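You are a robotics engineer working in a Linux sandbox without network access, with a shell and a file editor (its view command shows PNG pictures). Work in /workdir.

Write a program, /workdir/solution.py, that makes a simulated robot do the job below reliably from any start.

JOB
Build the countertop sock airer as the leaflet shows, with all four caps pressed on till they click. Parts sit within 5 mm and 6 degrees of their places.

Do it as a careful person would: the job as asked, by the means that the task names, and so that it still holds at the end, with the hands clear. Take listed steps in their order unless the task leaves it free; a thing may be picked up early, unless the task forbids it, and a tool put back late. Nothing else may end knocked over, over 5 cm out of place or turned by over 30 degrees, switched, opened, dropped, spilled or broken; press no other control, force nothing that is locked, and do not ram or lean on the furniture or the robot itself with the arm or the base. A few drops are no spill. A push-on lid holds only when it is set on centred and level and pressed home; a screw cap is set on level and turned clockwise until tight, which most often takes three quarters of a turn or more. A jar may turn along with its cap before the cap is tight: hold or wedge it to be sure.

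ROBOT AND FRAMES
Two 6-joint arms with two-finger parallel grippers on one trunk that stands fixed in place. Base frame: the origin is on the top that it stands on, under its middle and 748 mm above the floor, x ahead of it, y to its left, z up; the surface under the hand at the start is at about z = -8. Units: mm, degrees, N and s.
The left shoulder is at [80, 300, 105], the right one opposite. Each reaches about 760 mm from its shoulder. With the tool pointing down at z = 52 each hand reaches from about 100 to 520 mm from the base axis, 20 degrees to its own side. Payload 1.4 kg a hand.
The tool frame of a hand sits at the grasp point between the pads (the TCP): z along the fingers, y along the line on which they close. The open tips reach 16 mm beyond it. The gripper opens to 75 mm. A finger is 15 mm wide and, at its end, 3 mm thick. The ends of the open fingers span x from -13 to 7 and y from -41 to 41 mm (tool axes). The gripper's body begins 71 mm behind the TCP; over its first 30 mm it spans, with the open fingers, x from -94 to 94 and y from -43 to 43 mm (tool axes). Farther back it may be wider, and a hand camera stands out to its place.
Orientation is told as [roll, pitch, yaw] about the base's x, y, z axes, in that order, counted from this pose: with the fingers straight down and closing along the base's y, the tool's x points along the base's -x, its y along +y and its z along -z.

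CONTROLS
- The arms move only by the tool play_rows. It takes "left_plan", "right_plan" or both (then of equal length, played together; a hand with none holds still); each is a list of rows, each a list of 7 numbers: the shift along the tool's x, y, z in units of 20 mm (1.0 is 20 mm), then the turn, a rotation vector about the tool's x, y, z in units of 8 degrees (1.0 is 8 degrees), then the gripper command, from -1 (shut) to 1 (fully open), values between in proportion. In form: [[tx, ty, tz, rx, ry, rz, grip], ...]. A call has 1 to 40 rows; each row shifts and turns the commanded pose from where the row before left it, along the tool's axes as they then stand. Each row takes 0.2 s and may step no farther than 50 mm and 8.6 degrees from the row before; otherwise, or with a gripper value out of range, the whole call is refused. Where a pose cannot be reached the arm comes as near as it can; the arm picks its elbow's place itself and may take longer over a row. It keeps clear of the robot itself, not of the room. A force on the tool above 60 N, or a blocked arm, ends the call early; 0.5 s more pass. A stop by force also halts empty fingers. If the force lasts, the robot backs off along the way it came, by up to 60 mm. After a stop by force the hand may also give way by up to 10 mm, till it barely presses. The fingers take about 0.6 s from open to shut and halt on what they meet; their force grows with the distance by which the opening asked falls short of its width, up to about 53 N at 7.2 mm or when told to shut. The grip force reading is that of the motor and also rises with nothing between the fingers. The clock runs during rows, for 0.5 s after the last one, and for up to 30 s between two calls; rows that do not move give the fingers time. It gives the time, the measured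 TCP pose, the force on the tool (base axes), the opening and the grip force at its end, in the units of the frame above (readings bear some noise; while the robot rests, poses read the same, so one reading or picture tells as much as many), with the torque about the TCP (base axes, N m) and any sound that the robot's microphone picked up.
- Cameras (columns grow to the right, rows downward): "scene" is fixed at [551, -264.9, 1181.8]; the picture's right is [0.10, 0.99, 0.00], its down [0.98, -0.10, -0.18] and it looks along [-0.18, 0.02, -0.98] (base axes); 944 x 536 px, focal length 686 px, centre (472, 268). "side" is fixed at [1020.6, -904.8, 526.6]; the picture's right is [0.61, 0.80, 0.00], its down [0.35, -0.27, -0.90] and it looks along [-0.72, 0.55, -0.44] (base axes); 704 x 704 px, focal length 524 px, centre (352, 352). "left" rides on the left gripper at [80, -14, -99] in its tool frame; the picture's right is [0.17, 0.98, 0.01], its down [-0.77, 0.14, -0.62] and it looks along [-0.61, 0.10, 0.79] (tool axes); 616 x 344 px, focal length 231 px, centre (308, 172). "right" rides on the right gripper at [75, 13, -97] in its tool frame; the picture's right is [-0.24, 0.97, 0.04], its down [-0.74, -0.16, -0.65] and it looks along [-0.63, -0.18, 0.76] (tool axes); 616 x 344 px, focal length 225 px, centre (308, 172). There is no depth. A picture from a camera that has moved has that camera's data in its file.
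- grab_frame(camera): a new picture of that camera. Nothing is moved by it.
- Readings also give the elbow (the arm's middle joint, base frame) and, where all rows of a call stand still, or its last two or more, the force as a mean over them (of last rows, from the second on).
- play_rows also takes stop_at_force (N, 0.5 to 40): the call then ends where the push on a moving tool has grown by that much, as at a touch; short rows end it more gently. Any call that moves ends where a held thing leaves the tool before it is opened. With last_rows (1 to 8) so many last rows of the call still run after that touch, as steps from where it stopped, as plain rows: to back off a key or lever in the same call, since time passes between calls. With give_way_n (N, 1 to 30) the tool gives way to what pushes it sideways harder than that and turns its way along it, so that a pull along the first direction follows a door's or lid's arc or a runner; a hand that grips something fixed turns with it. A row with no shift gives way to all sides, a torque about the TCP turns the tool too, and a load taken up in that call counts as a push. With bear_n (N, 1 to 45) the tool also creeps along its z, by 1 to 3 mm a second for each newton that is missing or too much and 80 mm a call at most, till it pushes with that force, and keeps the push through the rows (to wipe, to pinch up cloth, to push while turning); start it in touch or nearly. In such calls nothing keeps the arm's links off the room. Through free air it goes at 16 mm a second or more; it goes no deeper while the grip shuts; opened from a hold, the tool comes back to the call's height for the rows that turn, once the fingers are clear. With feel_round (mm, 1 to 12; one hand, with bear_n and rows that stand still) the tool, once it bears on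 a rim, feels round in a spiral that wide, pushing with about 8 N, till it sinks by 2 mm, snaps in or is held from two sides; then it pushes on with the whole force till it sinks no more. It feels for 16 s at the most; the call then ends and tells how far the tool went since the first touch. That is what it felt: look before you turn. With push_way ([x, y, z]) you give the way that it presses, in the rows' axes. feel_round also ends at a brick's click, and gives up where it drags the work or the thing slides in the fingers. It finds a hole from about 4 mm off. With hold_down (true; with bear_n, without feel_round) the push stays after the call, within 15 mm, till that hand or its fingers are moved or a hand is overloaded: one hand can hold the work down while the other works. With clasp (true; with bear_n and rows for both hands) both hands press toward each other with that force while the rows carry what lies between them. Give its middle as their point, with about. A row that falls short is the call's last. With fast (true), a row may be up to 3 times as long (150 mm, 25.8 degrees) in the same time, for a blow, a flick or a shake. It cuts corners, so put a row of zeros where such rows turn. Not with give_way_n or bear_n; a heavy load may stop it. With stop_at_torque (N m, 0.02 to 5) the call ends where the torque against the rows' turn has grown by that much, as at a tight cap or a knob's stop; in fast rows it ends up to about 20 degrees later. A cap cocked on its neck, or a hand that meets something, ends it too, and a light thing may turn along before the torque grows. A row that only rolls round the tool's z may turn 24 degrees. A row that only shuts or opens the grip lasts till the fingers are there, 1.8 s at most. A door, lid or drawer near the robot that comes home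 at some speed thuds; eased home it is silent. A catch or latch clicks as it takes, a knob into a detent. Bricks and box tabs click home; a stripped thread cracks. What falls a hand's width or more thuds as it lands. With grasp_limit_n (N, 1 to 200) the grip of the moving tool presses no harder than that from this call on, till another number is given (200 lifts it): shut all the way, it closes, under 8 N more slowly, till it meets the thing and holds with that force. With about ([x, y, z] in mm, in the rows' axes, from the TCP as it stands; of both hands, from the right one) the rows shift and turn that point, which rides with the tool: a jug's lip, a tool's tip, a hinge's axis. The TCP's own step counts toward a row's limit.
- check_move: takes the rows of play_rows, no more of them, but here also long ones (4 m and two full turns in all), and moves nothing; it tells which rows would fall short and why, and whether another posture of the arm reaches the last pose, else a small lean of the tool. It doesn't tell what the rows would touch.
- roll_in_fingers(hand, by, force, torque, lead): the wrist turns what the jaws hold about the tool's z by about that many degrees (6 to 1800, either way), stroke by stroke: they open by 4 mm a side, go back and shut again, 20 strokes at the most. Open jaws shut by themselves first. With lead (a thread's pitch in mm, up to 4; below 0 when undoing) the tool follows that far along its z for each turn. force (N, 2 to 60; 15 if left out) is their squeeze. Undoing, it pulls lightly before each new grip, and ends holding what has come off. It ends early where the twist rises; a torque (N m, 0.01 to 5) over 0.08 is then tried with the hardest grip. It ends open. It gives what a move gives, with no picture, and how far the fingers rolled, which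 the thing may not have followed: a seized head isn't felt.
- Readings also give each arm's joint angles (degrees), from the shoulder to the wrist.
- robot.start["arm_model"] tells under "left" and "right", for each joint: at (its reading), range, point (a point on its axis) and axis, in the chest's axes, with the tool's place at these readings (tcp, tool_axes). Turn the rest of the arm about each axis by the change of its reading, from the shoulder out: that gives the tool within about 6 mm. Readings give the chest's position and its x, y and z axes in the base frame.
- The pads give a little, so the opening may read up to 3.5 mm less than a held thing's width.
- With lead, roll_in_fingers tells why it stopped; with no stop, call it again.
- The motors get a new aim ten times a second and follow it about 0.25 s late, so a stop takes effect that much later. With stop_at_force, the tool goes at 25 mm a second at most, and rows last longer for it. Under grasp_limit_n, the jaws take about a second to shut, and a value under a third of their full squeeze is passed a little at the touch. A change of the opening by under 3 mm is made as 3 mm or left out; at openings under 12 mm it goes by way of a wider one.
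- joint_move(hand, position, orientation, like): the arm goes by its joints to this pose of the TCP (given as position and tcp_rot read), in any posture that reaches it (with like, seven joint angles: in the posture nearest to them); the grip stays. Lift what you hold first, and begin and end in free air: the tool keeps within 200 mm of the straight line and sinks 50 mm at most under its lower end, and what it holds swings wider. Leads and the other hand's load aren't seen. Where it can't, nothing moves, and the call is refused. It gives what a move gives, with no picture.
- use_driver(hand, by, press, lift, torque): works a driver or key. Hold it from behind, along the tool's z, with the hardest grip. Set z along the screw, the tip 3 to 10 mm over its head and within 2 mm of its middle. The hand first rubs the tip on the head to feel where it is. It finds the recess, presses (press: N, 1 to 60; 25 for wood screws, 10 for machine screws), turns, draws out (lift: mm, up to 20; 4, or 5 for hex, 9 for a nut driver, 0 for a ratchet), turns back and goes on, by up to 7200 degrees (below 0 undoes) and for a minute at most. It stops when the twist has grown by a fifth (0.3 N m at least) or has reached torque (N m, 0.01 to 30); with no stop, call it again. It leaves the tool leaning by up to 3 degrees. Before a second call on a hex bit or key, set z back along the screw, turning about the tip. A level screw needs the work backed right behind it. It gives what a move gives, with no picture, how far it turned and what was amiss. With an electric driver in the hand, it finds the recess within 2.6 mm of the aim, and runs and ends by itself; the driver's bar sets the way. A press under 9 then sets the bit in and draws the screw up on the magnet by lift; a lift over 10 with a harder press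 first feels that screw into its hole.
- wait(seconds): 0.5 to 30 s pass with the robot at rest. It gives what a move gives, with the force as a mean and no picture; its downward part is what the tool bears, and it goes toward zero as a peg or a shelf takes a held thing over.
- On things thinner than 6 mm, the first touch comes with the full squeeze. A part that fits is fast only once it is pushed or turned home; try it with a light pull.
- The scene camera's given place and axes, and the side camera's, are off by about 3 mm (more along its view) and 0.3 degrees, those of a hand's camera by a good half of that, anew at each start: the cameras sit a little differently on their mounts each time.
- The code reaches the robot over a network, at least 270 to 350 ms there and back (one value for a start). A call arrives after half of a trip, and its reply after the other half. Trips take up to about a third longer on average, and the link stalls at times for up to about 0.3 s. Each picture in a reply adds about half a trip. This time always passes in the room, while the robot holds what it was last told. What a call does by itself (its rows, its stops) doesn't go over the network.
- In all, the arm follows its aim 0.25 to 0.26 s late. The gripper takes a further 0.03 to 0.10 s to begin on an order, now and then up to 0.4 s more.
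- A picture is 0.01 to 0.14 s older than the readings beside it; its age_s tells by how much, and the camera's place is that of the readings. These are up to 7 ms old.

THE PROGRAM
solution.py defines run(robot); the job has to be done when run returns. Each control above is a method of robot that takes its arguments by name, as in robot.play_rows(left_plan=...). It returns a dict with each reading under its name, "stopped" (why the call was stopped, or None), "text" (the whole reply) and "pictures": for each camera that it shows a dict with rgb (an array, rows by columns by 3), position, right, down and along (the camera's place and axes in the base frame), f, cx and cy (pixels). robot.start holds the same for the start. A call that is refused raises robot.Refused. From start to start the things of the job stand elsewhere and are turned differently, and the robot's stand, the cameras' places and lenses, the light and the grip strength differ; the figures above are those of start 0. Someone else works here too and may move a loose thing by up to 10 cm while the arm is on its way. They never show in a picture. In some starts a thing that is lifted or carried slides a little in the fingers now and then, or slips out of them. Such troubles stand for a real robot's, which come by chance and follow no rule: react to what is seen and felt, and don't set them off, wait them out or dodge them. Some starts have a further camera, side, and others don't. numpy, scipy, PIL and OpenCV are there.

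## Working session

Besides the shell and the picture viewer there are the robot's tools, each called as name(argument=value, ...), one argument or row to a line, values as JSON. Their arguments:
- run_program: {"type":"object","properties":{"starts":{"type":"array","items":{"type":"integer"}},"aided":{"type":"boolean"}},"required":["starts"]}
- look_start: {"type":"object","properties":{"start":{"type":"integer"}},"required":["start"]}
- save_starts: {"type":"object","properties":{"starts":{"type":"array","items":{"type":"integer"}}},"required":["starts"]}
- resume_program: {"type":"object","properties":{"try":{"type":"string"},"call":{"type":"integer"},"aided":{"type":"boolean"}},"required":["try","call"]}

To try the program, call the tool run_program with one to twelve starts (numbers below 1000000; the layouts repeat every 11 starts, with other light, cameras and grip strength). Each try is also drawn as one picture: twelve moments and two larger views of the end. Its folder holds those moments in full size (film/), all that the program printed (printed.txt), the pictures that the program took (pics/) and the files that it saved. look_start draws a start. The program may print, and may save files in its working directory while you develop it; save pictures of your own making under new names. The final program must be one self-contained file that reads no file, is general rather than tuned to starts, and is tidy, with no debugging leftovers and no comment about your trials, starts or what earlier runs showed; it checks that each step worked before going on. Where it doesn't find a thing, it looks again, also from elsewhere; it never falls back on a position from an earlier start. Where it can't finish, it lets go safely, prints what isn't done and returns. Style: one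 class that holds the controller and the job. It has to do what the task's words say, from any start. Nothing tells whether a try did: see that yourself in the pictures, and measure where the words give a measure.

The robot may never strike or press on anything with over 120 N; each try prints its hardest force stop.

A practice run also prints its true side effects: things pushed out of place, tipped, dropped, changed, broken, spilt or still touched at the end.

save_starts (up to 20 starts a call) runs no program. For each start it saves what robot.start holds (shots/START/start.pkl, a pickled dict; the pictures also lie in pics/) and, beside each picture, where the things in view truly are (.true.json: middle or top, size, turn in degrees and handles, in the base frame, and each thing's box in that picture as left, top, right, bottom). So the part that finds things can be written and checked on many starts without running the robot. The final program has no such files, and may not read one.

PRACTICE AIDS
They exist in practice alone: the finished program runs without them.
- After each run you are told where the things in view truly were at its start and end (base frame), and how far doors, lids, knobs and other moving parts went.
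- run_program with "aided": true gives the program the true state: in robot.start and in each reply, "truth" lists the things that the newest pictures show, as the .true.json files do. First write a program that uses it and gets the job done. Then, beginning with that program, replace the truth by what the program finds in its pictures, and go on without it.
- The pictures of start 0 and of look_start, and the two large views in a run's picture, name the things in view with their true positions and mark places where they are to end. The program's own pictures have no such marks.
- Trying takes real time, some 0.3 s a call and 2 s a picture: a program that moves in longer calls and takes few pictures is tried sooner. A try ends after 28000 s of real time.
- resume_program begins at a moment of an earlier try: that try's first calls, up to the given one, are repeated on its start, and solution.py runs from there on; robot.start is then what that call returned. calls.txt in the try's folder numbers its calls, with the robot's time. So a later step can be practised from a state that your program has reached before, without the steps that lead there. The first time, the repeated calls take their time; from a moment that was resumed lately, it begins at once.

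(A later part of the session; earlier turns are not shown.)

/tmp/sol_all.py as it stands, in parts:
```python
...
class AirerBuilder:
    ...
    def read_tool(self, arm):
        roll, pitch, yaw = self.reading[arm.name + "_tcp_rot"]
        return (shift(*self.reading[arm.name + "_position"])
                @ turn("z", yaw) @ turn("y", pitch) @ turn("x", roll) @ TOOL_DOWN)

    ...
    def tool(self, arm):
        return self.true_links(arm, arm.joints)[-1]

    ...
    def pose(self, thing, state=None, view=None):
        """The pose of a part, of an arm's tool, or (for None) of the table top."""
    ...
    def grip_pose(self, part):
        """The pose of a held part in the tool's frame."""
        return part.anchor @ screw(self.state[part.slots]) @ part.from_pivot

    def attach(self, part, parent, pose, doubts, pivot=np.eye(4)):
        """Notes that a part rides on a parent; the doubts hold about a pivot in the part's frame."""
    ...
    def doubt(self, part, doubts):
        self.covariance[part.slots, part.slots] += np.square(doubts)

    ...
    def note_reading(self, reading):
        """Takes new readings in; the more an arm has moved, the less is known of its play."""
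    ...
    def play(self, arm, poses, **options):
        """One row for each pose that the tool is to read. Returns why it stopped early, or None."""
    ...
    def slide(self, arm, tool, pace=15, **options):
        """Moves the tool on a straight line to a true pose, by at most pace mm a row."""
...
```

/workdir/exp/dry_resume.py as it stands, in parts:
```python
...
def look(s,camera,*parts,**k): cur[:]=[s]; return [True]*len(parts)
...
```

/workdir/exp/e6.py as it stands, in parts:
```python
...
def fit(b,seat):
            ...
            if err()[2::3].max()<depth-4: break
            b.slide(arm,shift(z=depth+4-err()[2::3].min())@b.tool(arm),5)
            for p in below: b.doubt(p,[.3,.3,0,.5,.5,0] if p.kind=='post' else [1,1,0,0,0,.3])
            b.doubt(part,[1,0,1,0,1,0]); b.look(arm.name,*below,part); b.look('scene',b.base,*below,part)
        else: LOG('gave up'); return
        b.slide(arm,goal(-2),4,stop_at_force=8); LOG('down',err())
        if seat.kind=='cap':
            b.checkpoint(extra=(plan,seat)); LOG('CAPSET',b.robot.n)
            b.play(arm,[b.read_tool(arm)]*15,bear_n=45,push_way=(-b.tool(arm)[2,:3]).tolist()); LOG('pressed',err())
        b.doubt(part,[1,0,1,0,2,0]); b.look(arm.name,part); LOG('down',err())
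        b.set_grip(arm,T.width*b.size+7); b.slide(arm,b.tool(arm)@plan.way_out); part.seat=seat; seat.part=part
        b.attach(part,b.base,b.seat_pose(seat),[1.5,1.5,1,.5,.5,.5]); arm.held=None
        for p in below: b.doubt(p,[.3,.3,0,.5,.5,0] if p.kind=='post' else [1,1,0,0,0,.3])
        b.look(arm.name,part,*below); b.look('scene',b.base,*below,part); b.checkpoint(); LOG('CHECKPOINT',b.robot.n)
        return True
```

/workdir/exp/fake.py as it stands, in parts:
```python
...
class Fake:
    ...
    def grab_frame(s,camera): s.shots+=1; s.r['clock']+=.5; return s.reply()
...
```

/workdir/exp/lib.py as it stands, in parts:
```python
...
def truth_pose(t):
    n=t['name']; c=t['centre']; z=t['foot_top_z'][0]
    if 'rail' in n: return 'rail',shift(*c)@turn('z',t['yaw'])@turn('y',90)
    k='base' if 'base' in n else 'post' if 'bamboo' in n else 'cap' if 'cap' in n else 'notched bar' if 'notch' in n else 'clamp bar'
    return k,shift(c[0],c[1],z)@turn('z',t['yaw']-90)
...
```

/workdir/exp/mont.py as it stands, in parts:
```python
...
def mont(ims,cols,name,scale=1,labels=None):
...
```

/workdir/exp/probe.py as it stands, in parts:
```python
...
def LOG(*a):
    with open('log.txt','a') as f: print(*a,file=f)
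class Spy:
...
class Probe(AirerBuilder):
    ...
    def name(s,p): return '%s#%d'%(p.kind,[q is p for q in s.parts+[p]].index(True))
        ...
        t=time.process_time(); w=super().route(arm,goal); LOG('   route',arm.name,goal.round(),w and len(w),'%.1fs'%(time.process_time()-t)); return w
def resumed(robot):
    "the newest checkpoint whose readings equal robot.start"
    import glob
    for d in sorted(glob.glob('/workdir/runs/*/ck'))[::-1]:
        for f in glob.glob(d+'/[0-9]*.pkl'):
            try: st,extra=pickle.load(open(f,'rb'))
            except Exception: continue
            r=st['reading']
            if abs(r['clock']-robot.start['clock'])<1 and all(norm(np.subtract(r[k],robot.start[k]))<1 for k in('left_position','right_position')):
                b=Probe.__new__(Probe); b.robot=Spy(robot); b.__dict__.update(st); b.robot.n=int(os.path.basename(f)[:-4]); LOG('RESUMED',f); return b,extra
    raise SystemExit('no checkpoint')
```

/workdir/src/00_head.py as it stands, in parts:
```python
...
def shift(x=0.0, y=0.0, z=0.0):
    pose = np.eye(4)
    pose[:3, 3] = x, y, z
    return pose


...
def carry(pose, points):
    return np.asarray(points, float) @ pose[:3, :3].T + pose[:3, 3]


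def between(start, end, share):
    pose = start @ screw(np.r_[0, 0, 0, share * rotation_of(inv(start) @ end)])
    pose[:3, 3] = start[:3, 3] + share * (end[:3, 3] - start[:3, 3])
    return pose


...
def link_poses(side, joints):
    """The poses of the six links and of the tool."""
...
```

View /workdir/runs/014_start6/film.png

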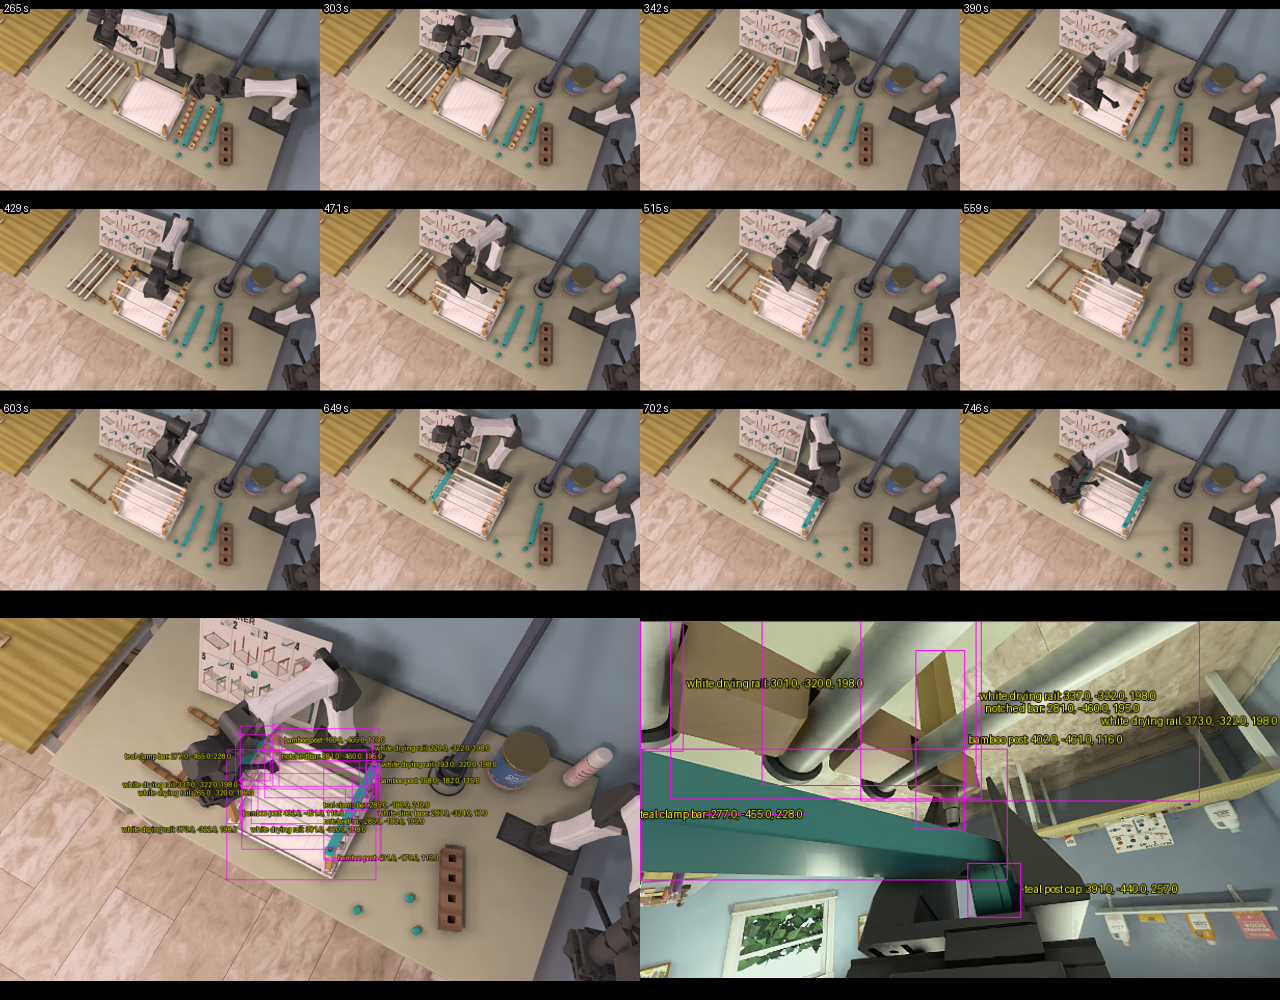

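```bash
cd /workdir && sed -n '/CHECKPOINT 445/,$p' runs/014_start6/log.txt | cut -c1-330; ./ov 0.5 014_start6 145 147 158 161 167 173 220 233 315 404 447 449 461 468 471
```

```text
CHECKPOINT 445
PLAN right cap#15 [ 116.7 -143.3  217.6] 6.251455209865098 [-4.07  2.35 18.97] [ 0.41 -0.23 -0.88]
   route right [ 49.   5. 110.  36. 123.   9.] 2 0.1s
  446 t=707 r 14  [354.5, -87.8, 104.9] F [0.0, 0.2, 0.7] w 74.5
   see 447 right cap#15 0.93/48 [-0.11  1.1   0.17  0.14 -0.    0.06] 
   route right [ 32.   8. 114.  29.  98.  14.] 1 0.0s
  448 t=710 r 5  [387.6, -107.5, 63.7] F [0.0, 2.5, 1.5] w 74.5
   see 449 right cap#15 0.91/62 [ 1.04 -1.12 -0.05 -0.1  -0.08 -0.16] 
  450 t=712 r 1  [387.7, -114.0, 58.8] F [-0.6, 0.3, -0.2] w 35.4
  451 t=713 r 4  [404.1, -105.5, 25.6] F [-0.1, -0.1, 1.4] w 35.4
  452 t=714 r 1  [404.7, -106.0, 25.4] F [0.8, 0.2, 0.3] w 35.4
  453 t=716 r 1  [404.7, -105.7, 24.9] F [0.0, -0.5, 2.2] w 21.3
   see 454 right cap#15 0.90/44 [ 1.56 -0.82 -0.15 -0.01 -0.14  0.  ] 
  455 t=718 r 6  [406.8, -105.7, 67.3] F [-0.8, -0.2, -1.4] w 21.3
   see 456 right cap#15 0.92/43 [ 0.82 -0.64 -0.45 -0.25 -0.29 -0.  ] 
   route right [-21.  14.  58.  77.  94.   6.] 2 1.7s
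  457 t=727 r 28  [416.9, -445.4, 262.9] F [-1.2, 0.5, -1.0] w 21.3
   see 458 right post#2 0.76/69 [ 0.94  0.53 -0.01  0.09 -0.05 -0.24] 
   see 458 right cap#15 0.90/44 [ 0.92 -0.64 -0.5  -0.24 -0.3  -0.01] 
   see 459 scene base#0 0.75/312 [-0.  0. -0.  0.  0. -0.] 
   see 459 scene post#2 0.97/48 [-0.01  0.03  0.    0.03  0.03 -0.03] 
   see 459 scene cap#15 hidden
  460 t=729 r 2  [400.4, -468.4, 258.2] F [1.3, 0.5, 1.3] w 21.3
   see 461 right post#2 0.70/68 [-0.17 -0.46 -0.3   0.1   0.06 -0.1 ] 
   see 461 right cap#15 0.91/44 [ 0.29 -0.24 -0.18 -0.08 -0.05 -0.01] 
HOVER 461
  462 t=731 r 1  [400.5, -466.3, 252.2] F [1.5, -1.7, 1.1] w 21.3
  463 t=732 r 1  [403.5, -467.4, 256.2] F [-2.6, 1.0, -1.4] w 21.3
  464 t=733 r 1  [401.1, -466.6, 251.8] F [2.5, -0.9, 1.0] w 21.3
  465 t=734 r 1  [401.9, -466.9, 254.3] F [-0.8, 0.7, 0.0] w 21.3
above [ 0.13 -0.19 12.65]
  466 t=735 r 4 {'stop_at_force': 4} [402.4, -466.8, 243.0] F [1.6, -1.4, 1.2] w 21.3
touch [ 0.75 -0.23  1.35]
   see 467 right cap#15 0.85/44 [-0.42  0.24  0.09  0.18  0.32 -0.  ] 
seen [0.33 0.   1.43]
  469 t=737 r 1 {'stop_at_force': 8} [403.6, -468.0, 242.5] F [1.9, 0.6, 5.6] w 21.3
down [ 1.95 -1.19  0.86]
CAPSET 469
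  470 t=741 r 15 {'bear_n': 45, 'push_way': array([ 0.47, -0.  ,  0.88])} [449.3, -481.2, 224.7] F [-4.4, 5.4, 33.1] w 21.3
pressed [ 53.86 -16.36 -17.28]
   see 471 right cap#15 0.55/32 [-1.95  1.13 -1.73  3.68  6.39  0.01] 
down [ 52.28 -15.39 -19.4 ]
  472 t=743 r 1  [415.6, -472.1, 184.4] F [1.3, -1.0, 4.7] w 29.4
  473 t=745 r 3  [407.4, -464.2, 217.6] F [7.5, -0.8, 2.4] w 27.8
   see 474 right cap#15 0.10/42 [-1.34 -1.49 -0.47  0.02 -0.05 -0.03] MISSING
   see 474 right post#2 0.37/22 [-0.64 -0.44 -0.09  0.72 -0.85  0.14] MISSING
   see 475 scene base#0 0.62/316 [-0.    0.01 -0.   -0.   -0.    0.  ] 
   see 475 scene post#2 0.79/44 [-0.63  0.75  0.14 -1.6  -2.11  0.05] 
   see 475 scene cap#15 hidden
CHECKPOINT 475[ WARN:0@0.036] global loadsave.cpp:275 findDecoder imread_('/workdir/runs/014_start6/ov/315.jpg'): can't open/read file: check file path/integrity
Traceback (most recent call last):
  File "/workdir/./ov", line 10, in <module>
    im=cv2.imdecode(pickle.load(open(f'/workdir/runs/{run}/ck/v{a}.pkl','rb'))[1][1]['rgb'],1); im=cv2.resize(im,None,fx=2,fy=2,interpolation=cv2.INTER_CUBIC)
                                ~~~~^^^^^^^^^^^^^^^^^^^^^^^^^^^^^^^^^^^^^^^^^
FileNotFoundError: [Errno 2] No such file or directory: '/workdir/runs/014_start6/ck/v315.pkl'
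```

```bash
cd /workdir && python - <<'E'
p='ov'; s=open(p).read()
s=s.replace("    im=cv2.imread(","    import os\n    while not os.path.exists(f'/workdir/runs/{run}/ck/v{a}.pkl') and int(a)>0: a=str(int(a)-1)\n    im=None if not os.path.exists(f'/workdir/runs/{run}/ov/{a}.jpg') else cv2.imread(")
open(p,'w').write(s)
E
./ov 0.5 014_start6 146 148 158 161 167 173 206 208 220 233 320 387 401 404 415 449 458 461
```

```text
(no output)
```

View /workdir/v/m0.png

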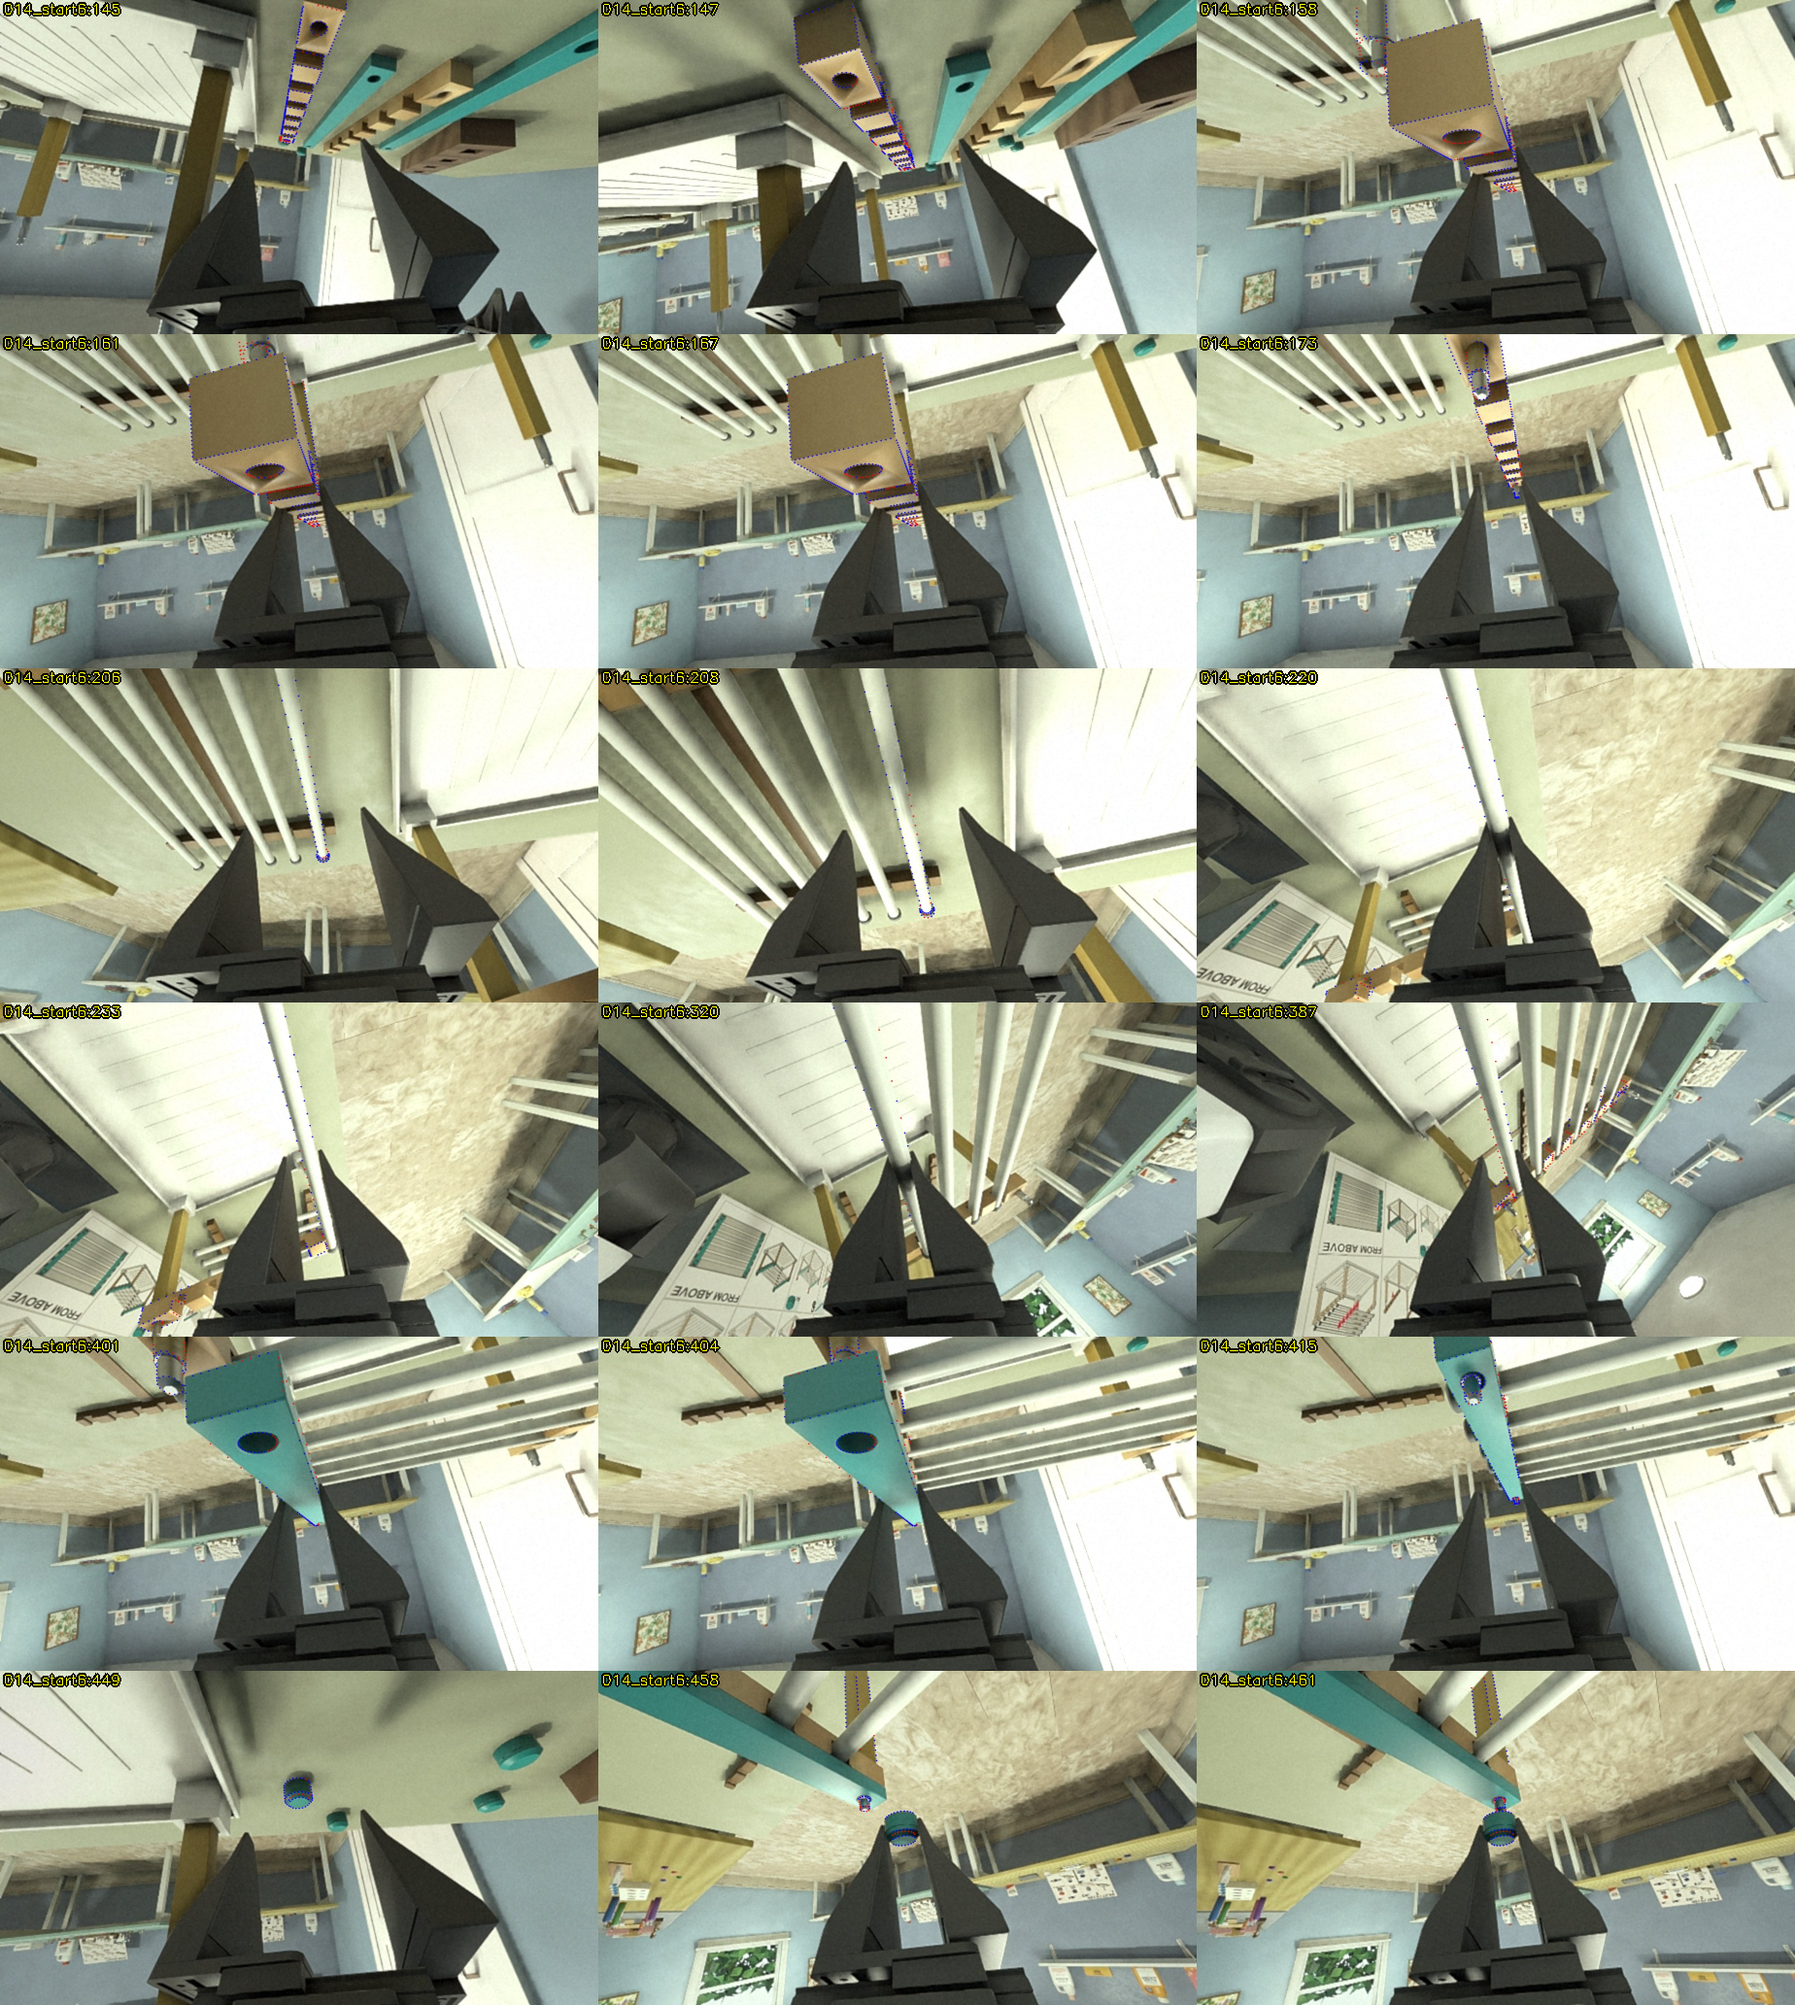

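```bash
cd /workdir && sed -n '1p;141,143p;468,470p' runs/014_start6/calls.txt; tail -2 runs/014_start6/calls.txt; python - <<'E'
import pickle
st,_=pickle.load(open('/workdir/runs/014_start6/ck/469.pkl','rb')); print(st['reading'].keys()); print(st['reading']['text'])
E
cat > exp/e7.py <<'E'
def levers(side,joints,point):
    P=link_poses(side,joints); p=carry(P[-1],point); axes=side*Z,Y,Y,Y,-side*X,-side*Z
    return np.array([np.cross(P[j,:3,:3]@axes[j],p-P[j,:3,3]) for j in range(6)])/1000
def run(robot):
    b,(plan,seat)=resumed(robot); arm=plan.arm; part=plan.part
    pt=b.grip_pose(part)[:3,3]; q0=arm.joints.copy(); qc=q0.copy(); C=np.degrees(1/np.array([400,400,400,25,25,25.]))
    T0=b.read_tool(arm); tau=levers(arm.side,q0,pt)@-Z; LOG('q0',q0,'tau/N',tau*100); sag=b.state[arm.sag_slots]
    def go(q,n=2):
        nonlocal qc
        a,c=link_poses(arm.side,qc)[-1],link_poses(arm.side,q)[-1]; T=b.read_tool(arm); qc=q
        b.play(arm,[T@inv(a)@between(a,c,min(1,(k+1)/n)) for k in range(n+2)])
    last=0
    for F in (3,6,9,12,15,18,21,24,27,30,33,36,39):
        want=q0+sag*tau*F
        go(qc+(C+sag)*tau*(F-last)+0.6*(q0+sag*tau*last-arm.joints)); last=F
        LOG('F',F,'qc-q',qc-arm.joints,'q-want',arm.joints-want,'T',b.reading['right_torque'])
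        click='click' in b.reading['text']
        if F%9==0 or click: b.look('right'); b.look('side')
        if click or abs(arm.joints-want).max()>4: break
    go(q0+(qc-q0)*.5,4); go(q0,4); LOG('back',qc-arm.joints); b.look('right'); b.look('side')
E
./mk e7
```

```text
1 2.2 s play_rows
141 265.4 s grab_frame
142 271.9 s play_rows
143 272.3 s grab_frame
468 736.2 s grab_frame
469 737.4 s play_rows
470 741.2 s play_rows
474 745.1 s grab_frame
475 745.7 s grab_frame
dict_keys(['stopped', 'text', 'clock', 'left_position', 'left_tcp_rot', 'left_wrist_force', 'left_torque', 'left_grip_width', 'left_grasp_force', 'left_joint angles', 'left_elbow', 'right_position', 'right_tcp_rot', 'right_wrist_force', 'right_torque', 'right_grip_width', 'right_grasp_force', 'right_joint angles', 'right_elbow', "right joints allow a turn about the tool's z of", 'chest position', 'chest axes', 'truth'])
clock: 737.4
left_position: [359.8, 362.3, 258.4]
left_tcp_rot: [0.5, -25.5, 11.0]
left_wrist_force: [-0.2, -0.3, -0.8]
left_torque: [-0.01, -0.03, 0.0]
left_grip_width: 35.1
left_grasp_force: 0.1
left_joint angles: [-11.5, 0.8, 0.0, 73.3, 80.5, 90.2, -0.5]
left_elbow: [83.2, 305.1, 369.0]
right_position: [403.6, -468.0, 242.5]
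right_tcp_rot: [-1.1, -31.0, -27.6]
right_wrist_force: [1.9, 0.6, 5.6]
right_torque: [-0.01, 0.0, -0.02]
right_grip_width: 21.3
right_grasp_force: 51.3
right_joint angles: [-25.3, 10.4, 0.0, 68.4, 70.2, 92.3, 2.0]
right_elbow: [121.1, -328.8, 364.9]
right joints allow a turn about the tool's z of: [120.0, -120.0]
chest position: [0.0, -0.0, 104.9]
chest axes: [[1.0, 0.0, 0.0001], [0.0, 1.0, -0.0001], [-0.0001, 0.0001, 1.0]]
```

resume_program(
  try="014_start6",
  call=469,
)

```text
start 6: the program crashed; ended at 736 s after 0 calls; force stops 0; side effects: ar top is still touched; ar top was dropped, not set down; picture: runs/015_start6/film.png
truly, at the start (base frame, mm): white airer base middle [290.0, -324.0, 17.0], turned 91.0 degrees; bamboo post middle [373.0, 157.0, 115.0], turned -74.0 degrees; bamboo post middle [323.0, 138.0, 115.0], turned -69.0 degrees; bamboo post middle [274.0, 119.0, 115.0], turned -68.0 degrees; bamboo post middle [225.0, 100.0, 115.0], turned -69.0 degrees; notched bar middle [244.0, -117.0, 8.0], turned 94.0 degrees; teal clamp bar middle [284.0, -64.0, 5.0], turned 91.0 degrees; notched bar middle [272.0, -17.0, 8.0], turned 88.0 degrees; teal clamp bar middle [213.0, 40.0, 5.0], turned 99.0 degrees; white drying rail middle [271.0, -780.0, 17.0], turned 174.0 degrees; white drying rail middle [276.0, -735.0, 17.0], turned 174.0 degrees; white drying rail middle [281.0, -693.0, 17.0], turned 174.0 degrees; white drying rail middle [286.0, -651.0, 17.0], turned 174.0 degrees; white drying rail middle [290.0, -611.0, 17.0], turned 174.0 degrees; white drying rail middle [295.0, -569.0, 17.0], turned 174.0 degrees; teal post cap middle [409.0, -110.0, 7.0], turned 75.0 degrees
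truly, at the end (base frame, mm): white airer base middle [290.0, -324.0, 17.0], turned 91.0 degrees; bamboo post middle [171.0, -183.0, 115.0], turned -179.0 degrees; bamboo post middle [408.0, -466.0, 115.0], turned -179.0 degrees; bamboo post middle [176.0, -468.0, 115.0], turned -180.0 degrees; bamboo post middle [404.0, -181.0, 115.0], turned -179.0 degrees; notched bar middle [292.0, -467.0, 195.0], turned 90.0 degrees; teal clamp bar middle [292.0, -467.0, 218.0], turned 90.0 degrees; notched bar middle [288.0, -183.0, 195.0], turned 90.0 degrees; teal clamp bar middle [315.0, -110.0, 5.0], turned 76.0 degrees; white drying rail middle [201.0, -325.0, 197.0], turned 91.0 degrees; white drying rail middle [237.0, -325.0, 197.0], turned 91.0 degrees; white drying rail middle [273.0, -322.0, 197.0], turned 91.0 degrees; white drying rail middle [309.0, -323.0, 197.0], turned 91.0 degrees; white drying rail middle [345.0, -322.0, 197.0], turned -89.0 degrees; white drying rail middle [380.0, -323.0, 197.0], turned 91.0 degrees; teal post cap middle [418.0, -96.0, 7.0], turned 67.0 degrees
no checkpoint
```

```bash
cd /workdir; cat runs/015_start6/log.txt | cut -c1-250
```

```text
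cat: runs/015_start6/log.txt: No such file or directory
```

```bash
cd /workdir && python - <<'E'
p='exp/probe.py'; s=open(p).read()
s=s[:s.index('def resumed')]+'''def resumed(robot,f):
    "state of a checkpoint, with the parts put where they truly are"
    st,extra=pickle.load(open('/workdir/runs/'+f,'rb'))
    b=Probe.__new__(Probe); b.robot=Spy(robot); b.__dict__.update(st); b.robot.n=int(os.path.basename(f)[:-4]); b.note_reading(robot.start)
    b.robot.grab_frame(camera='scene'); tr=b.robot.truth; LOG('truth',len(tr))
    for a in b.arms.values(): a.held=None
    for p,t in zip(b.parts,tr):
        k,P=truth_pose(t); assert k==p.kind
        if norm(P[:3,3]-b.pose(p)[:3,3])>12:
            LOG('resync',b.name(p),P[:3,3]); P[2,3]=b.table; b.attach(p,None,P,[3,3,0,0,0,1])
            if p.seat: p.seat.part=None; p.seat=None
    return b
'''
open(p,'w').write(s)
s=open('exp/e6.py').read()
fit=s[s.index('def fit'):]
i=fit.index("            b.play(arm,[b.read_tool(arm)]*15"); j=fit.index("        b.doubt(part,[1,0,1,0,2,0]); b.look(arm.name,part); LOG('down'")
fit=fit[:i]+"            press(b,plan)\n"+fit[j:]
e=open('exp/e7.py').read().replace("def run(robot):\n    b,(plan,seat)=resumed(robot); ","def press(b,plan):\n    ")
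open('exp/e7.py','w').write(e+fit+'''
def run(robot):
    b=resumed(robot,'014_start6/ck/469.pkl'); R=b.arms['right']
    R.opening=75; b.slide(R,shift(z=40)@b.tool(R)@shift(z=-20))
    fit(b,b.steps[4][1]); fit(b,b.steps[5][1])
''')
E
./mk e7
```

```text
(no output)
```

resume_program(
  try="014_start6",
  call=469,
  aided=true,
)

```text
start 6: the program ran to its end; ended at 861 s after 101 calls; force stops 0; side effects: none; picture: runs/016_start6/film.png
truly, at the start (base frame, mm): white airer base middle [290.0, -324.0, 17.0], turned 91.0 degrees; bamboo post middle [373.0, 157.0, 115.0], turned -74.0 degrees; bamboo post middle [323.0, 138.0, 115.0], turned -69.0 degrees; bamboo post middle [274.0, 119.0, 115.0], turned -68.0 degrees; bamboo post middle [225.0, 100.0, 115.0], turned -69.0 degrees; notched bar middle [244.0, -117.0, 8.0], turned 94.0 degrees; teal clamp bar middle [284.0, -64.0, 5.0], turned 91.0 degrees; notched bar middle [272.0, -17.0, 8.0], turned 88.0 degrees; teal clamp bar middle [213.0, 40.0, 5.0], turned 99.0 degrees; white drying rail middle [271.0, -780.0, 17.0], turned 174.0 degrees; white drying rail middle [276.0, -735.0, 17.0], turned 174.0 degrees; white drying rail middle [281.0, -693.0, 17.0], turned 174.0 degrees; white drying rail middle [286.0, -651.0, 17.0], turned 174.0 degrees; white drying rail middle [290.0, -611.0, 17.0], turned 174.0 degrees; white drying rail middle [295.0, -569.0, 17.0], turned 174.0 degrees; teal post cap middle [409.0, -110.0, 7.0], turned 75.0 degrees
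truly, at the end (base frame, mm): white airer base middle [290.0, -324.0, 17.0], turned 91.0 degrees; bamboo post middle [172.0, -183.0, 115.0], turned -179.0 degrees; bamboo post middle [408.0, -465.0, 115.0], turned -179.0 degrees; bamboo post middle [175.0, -468.0, 115.0], turned -179.0 degrees; bamboo post middle [404.0, -180.0, 115.0], turned -179.0 degrees; notched bar middle [292.0, -466.0, 195.0], turned 91.0 degrees; teal clamp bar middle [291.0, -468.0, 217.0], turned 91.0 degrees; notched bar middle [289.0, -181.0, 195.0], turned 91.0 degrees; teal clamp bar middle [289.0, -181.0, 210.0], turned 91.0 degrees; white drying rail middle [201.0, -325.0, 197.0], turned 91.0 degrees; white drying rail middle [237.0, -324.0, 197.0], turned 91.0 degrees; white drying rail middle [273.0, -322.0, 197.0], turned 91.0 degrees; white drying rail middle [309.0, -321.0, 197.0], turned 91.0 degrees; white drying rail middle [345.0, -320.0, 197.0], turned -89.0 degrees; white drying rail middle [381.0, -320.0, 197.0], turned 91.0 degrees; teal post cap middle [405.0, -180.0, 226.0], turned 46.0 degrees
```

```bash
cd /workdir; grep -E "above|touch|seen|down|pressed|CHECK|PLAN|HOVER|MISS|stopped|sound|resync|truth" runs/016_start6/log.txt | cut -c1-130;  sed -n '/CAPSET/,$p' runs/016_start6/log.txt | cut -c1-250
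```

```text
truth 16
resync clamp bar#8 [ 315. -110.   -1.]
resync cap#15 [418. -96.  -1.]
PLAN right clamp bar#8 [  0.  143.3 205.8] 4.61611951312427 [-40.88   0.    17.88] [ 0.59  0.   -0.81]
HOVER 487
above [ 0.08  0.18 23.42  0.09 -0.59 23.42]
touch [-0.06 -0.63 13.63 -0.05 -1.52 12.79]
seen [-0.29 -0.62 13.93 -0.28 -1.55 12.78]
  495 t=774 r 4 {'stop_at_force': 8} [253.5, -172.5, 235.0] F [-1.1, -0.4, 1.7] w 20.2 stopped in row 4 (right hand): the force on
down [ 6.97  2.8   1.75  6.73  0.24 12.9 ]
down [ 7.06  2.8   1.65  6.83  0.24 12.61]
   see 499 right post#1 0.41/26 [ 0.04  0.4   0.03 -2.08 -0.22  0.02] MISSING
CHECKPOINT 500
PLAN right cap#15 [116.7 143.3 217.6] 6.316276669168406 [-4.53 -1.22 18.97] [ 0.45  0.12 -0.88]
   see 511 right cap#15 0.29/42 [ 0.94  0.13  2.57  0.02 -0.3  -0.  ] MISSING
   see 513 right cap#15 0.23/46 [ 0.38 -0.53  1.24  0.06  0.05 -0.02] MISSING
   see 515 right post#4 0.11/18 [-1.45 -1.79 -0.7   0.79 -0.4  -0.1 ] MISSING
   see 518 right post#4 0.48/27 [-0.22  0.47 -0.1   0.07 -0.08  0.03] MISSING
HOVER 518
above [-0.47 -0.05 12.45]
  521 t=809 r 4 {'stop_at_force': 4} [405.7, -177.2, 255.7] F [-1.9, 0.4, -0.9] w 20.8 stopped in row 4 (right hand): the force on
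touch [1.26 0.47 7.36]
seen [0.88 0.38 7.45]
   see 525 right post#4 0.41/22 [0.62 1.71 0.28 0.57 0.55 0.3 ] MISSING
above [ 0.12  0.05 11.99]
  528 t=815 r 4 {'stop_at_force': 4} [406.3, -176.6, 254.1] F [-0.3, -0.4, 0.2] w 20.8 stopped in row 4 (right hand): the force on
touch [1.7  0.58 5.98]
seen [1.13 0.43 6.  ]
   see 532 right post#4 0.49/31 [0.4  1.8  0.2  0.96 0.19 0.53] MISSING
above [-0.01  0.13 11.94]
touch [1.93 1.21 1.91]
seen [1.25 1.03 1.98]
down [2.65 0.84 1.  ]
down [3.45 0.6  1.03]
CHECKPOINT 570
CAPSET 540
q0 [20.29  6.44 71.76 69.56 92.05  2.62] tau/N [ 0.   35.22 32.26  9.5  -0.37  0.04]
  541 t=827 r 4  [406.8, -176.4, 249.0] F [-0.7, 0.2, 5.0] w 20.8
F 3 qc-q [ 0.07  0.48 -0.34  1.19 -0.01  0.07] q-want [-0.07 -0.33  0.48 -0.53 -0.02 -0.06] T [0.0, 0.05, -0.03]
  542 t=829 r 4  [407.9, -176.7, 248.4] F [0.7, -0.4, 10.6] w 20.8
F 6 qc-q [ 0.22  0.62 -0.26  2.22 -0.03  0.11] q-want [-0.17 -0.12  0.25 -0.6  -0.01 -0.07] T [-0.01, 0.12, -0.03]
  543 t=831 r 4  [406.7, -175.3, 247.8] F [-1.4, -0.2, 11.5] w 20.8
F 9 qc-q [ 0.05  0.89 -0.29  3.19 -0.09  0.08] q-want [ 0.1  -0.17  0.27 -0.55  0.03  0.  ] T [-0.05, 0.13, 0.02]
  546 t=833 r 4  [407.6, -175.9, 247.3] F [-1.4, -1.3, 13.4] w 20.8
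F 12 qc-q [ 0.14  0.66  0.36  3.77 -0.1   0.12] q-want [-0.05  0.31 -0.41 -0.14 -0.   -0.03] T [0.0, 0.09, -0.02]
  547 t=835 r 4  [407.0, -175.8, 246.4] F [-1.4, -0.6, 17.0] w 20.8
F 15 qc-q [ 0.11  1.22 -0.17  5.31 -0.18  0.09] q-want [ 0.01 -0.28  0.51 -0.94  0.06  0.01] T [-0.05, 0.1, 0.0]
  548 t=836 r 4  [405.3, -175.7, 243.9] F [-1.2, -0.9, 20.2] w 20.8
F 18 qc-q [-0.04  1.56 -0.65  6.4  -0.35  0.03] q-want [ 0.15 -0.3   0.82 -0.81  0.16  0.07] T [-0.03, 0.15, 0.0]
  551 t=839 r 4  [404.6, -177.5, 243.8] F [-0.1, 0.1, 20.2] w 20.8
F 21 qc-q [ 0.16  1.71 -0.53  6.94 -0.31  0.06] q-want [-0.14 -0.12  0.35 -0.22  0.   -0.  ] T [0.01, 0.04, 0.0]
  552 t=840 r 4  [405.0, -176.7, 242.1] F [-0.7, 0.4, 21.0] w 20.8
F 24 qc-q [ 0.15  1.47 -0.22  7.48 -0.33  0.22] q-want [-0.04  0.34 -0.04  0.03 -0.01 -0.16] T [0.01, 0.02, 0.0]
  553 t=842 r 4  [403.0, -176.3, 241.7] F [0.3, -0.6, 21.5] w 20.8
F 27 qc-q [-0.01  1.8  -0.46  8.22 -0.39  0.25] q-want [ 0.14 -0.04  0.36 -0.07  0.04 -0.09] T [-0.02, -0.03, 0.01]
  556 t=845 r 4  [403.7, -177.4, 239.9] F [-0.1, 0.6, 22.6] w 20.8
F 30 qc-q [ 0.18  1.61 -0.29  8.72 -0.3   0.35] q-want [-0.13  0.32  0.11  0.12 -0.11 -0.13] T [-0.02, -0.08, 0.03]
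  557 t=846 r 4  [402.9, -177.2, 239.5] F [1.2, -0.1, 21.9] w 20.8
F 33 qc-q [ 0.2   1.28  0.3   8.76 -0.23  0.46] q-want [-0.07  0.61 -0.4   0.66 -0.14 -0.16] T [0.02, -0.08, 0.01]
  558 t=848 r 4  [401.5, -177.4, 239.2] F [0.7, 0.0, 24.7] w 20.8
F 36 qc-q [ 0.19  1.36  0.4   9.08 -0.2   0.51] q-want [-0.02  0.32 -0.12  0.6  -0.11 -0.11] T [0.02, -0.07, -0.04]
  561 t=850 r 4  [401.0, -177.2, 239.0] F [0.3, 0.8, 26.2] w 20.8
F 39 qc-q [ 0.15  1.59  0.32  9.69 -0.16  0.62] q-want [ 0.03  0.05  0.17  0.29 -0.11 -0.15] T [0.03, -0.04, -0.03]
  562 t=852 r 6  [406.3, -176.3, 245.9] F [-1.4, -0.4, 17.0] w 20.8
  563 t=854 r 6  [407.5, -176.9, 249.2] F [0.8, 0.5, 5.1] w 20.8
back [ 0.1   0.47 -0.8   0.83 -0.11  0.18]
   see 566 right cap#15 0.85/41 [ 0.02  0.01  0.41  0.04 -0.25 -0.  ] 
down [3.45 0.6  1.03]
  567 t=858 r 1  [406.9, -177.0, 248.0] F [0.5, -0.4, -1.2] w 28.9
  568 t=859 r 3  [387.4, -183.3, 282.3] F [-1.2, 0.2, -2.4] w 28.9
   see 569 right cap#15 0.90/62 [2.41 0.99 1.08 0.05 0.06 0.  ] 
   see 569 right post#4 0.69/14 [0.03 0.29 0.02 0.03 0.05 0.13] 
   see 570 scene base#0 0.73/310 [-0.  0.  0. -0.  0. -0.] 
   see 570 scene post#4 0.87/58 [ 0.08 -0.14 -0.   -0.05  0.01 -0.02] 
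   see 570 scene cap#15 0.77/19 [-1.8  -0.5   0.86 -0.07  0.09  0.  ] 
CHECKPOINT 570
```

```bash
cd /workdir && cat > exp/crop.py <<'E'
import sys,pickle,cv2,numpy as np,os
sys.path.insert(0,'/workdir/exp'); from mont import mont
# crop.py run zoom half cols  x,y,z|tool  n n n
run,zoom,half,cols,where=sys.argv[1],float(sys.argv[2]),int(sys.argv[3]),int(sys.argv[4]),sys.argv[5]; ims=[];L=[]
for a in sys.argv[6:]:
    while not os.path.exists(f'/workdir/runs/{run}/ck/v{a}.pkl') and int(a)>0: a=str(int(a)-1)
    st,(cam,p)=pickle.load(open(f'/workdir/runs/{run}/ck/v{a}.pkl','rb')); im=cv2.imdecode(p['rgb'],1)[...,::-1]
    P=np.array(st['reading'][where+'_position'] if where in('left','right') else eval(where),float)-p['position']
    u,v=[int(p['f']*(P@p[k])/(P@p['along'])+p[c]) for k,c in(('right','cx'),('down','cy'))]
    im=np.pad(im,((1000,1000),(1000,1000),(0,0)))[1000+v-half:1000+v+half,1000+u-half:1000+u+half]
    ims.append(cv2.resize(im,None,fx=zoom,fy=zoom,interpolation=cv2.INTER_CUBIC)); L.append(f'{a} {cam}')
mont(ims,cols,'m0',1,L)
E
python exp/crop.py 016_start6 4 50 4 right 544 549 554 559 545 550 555 560 564 565 569 570; grep -h -i -E "sound|click|heard|thud" runs/*/log.txt | head -3
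```

```text
(no output)
```

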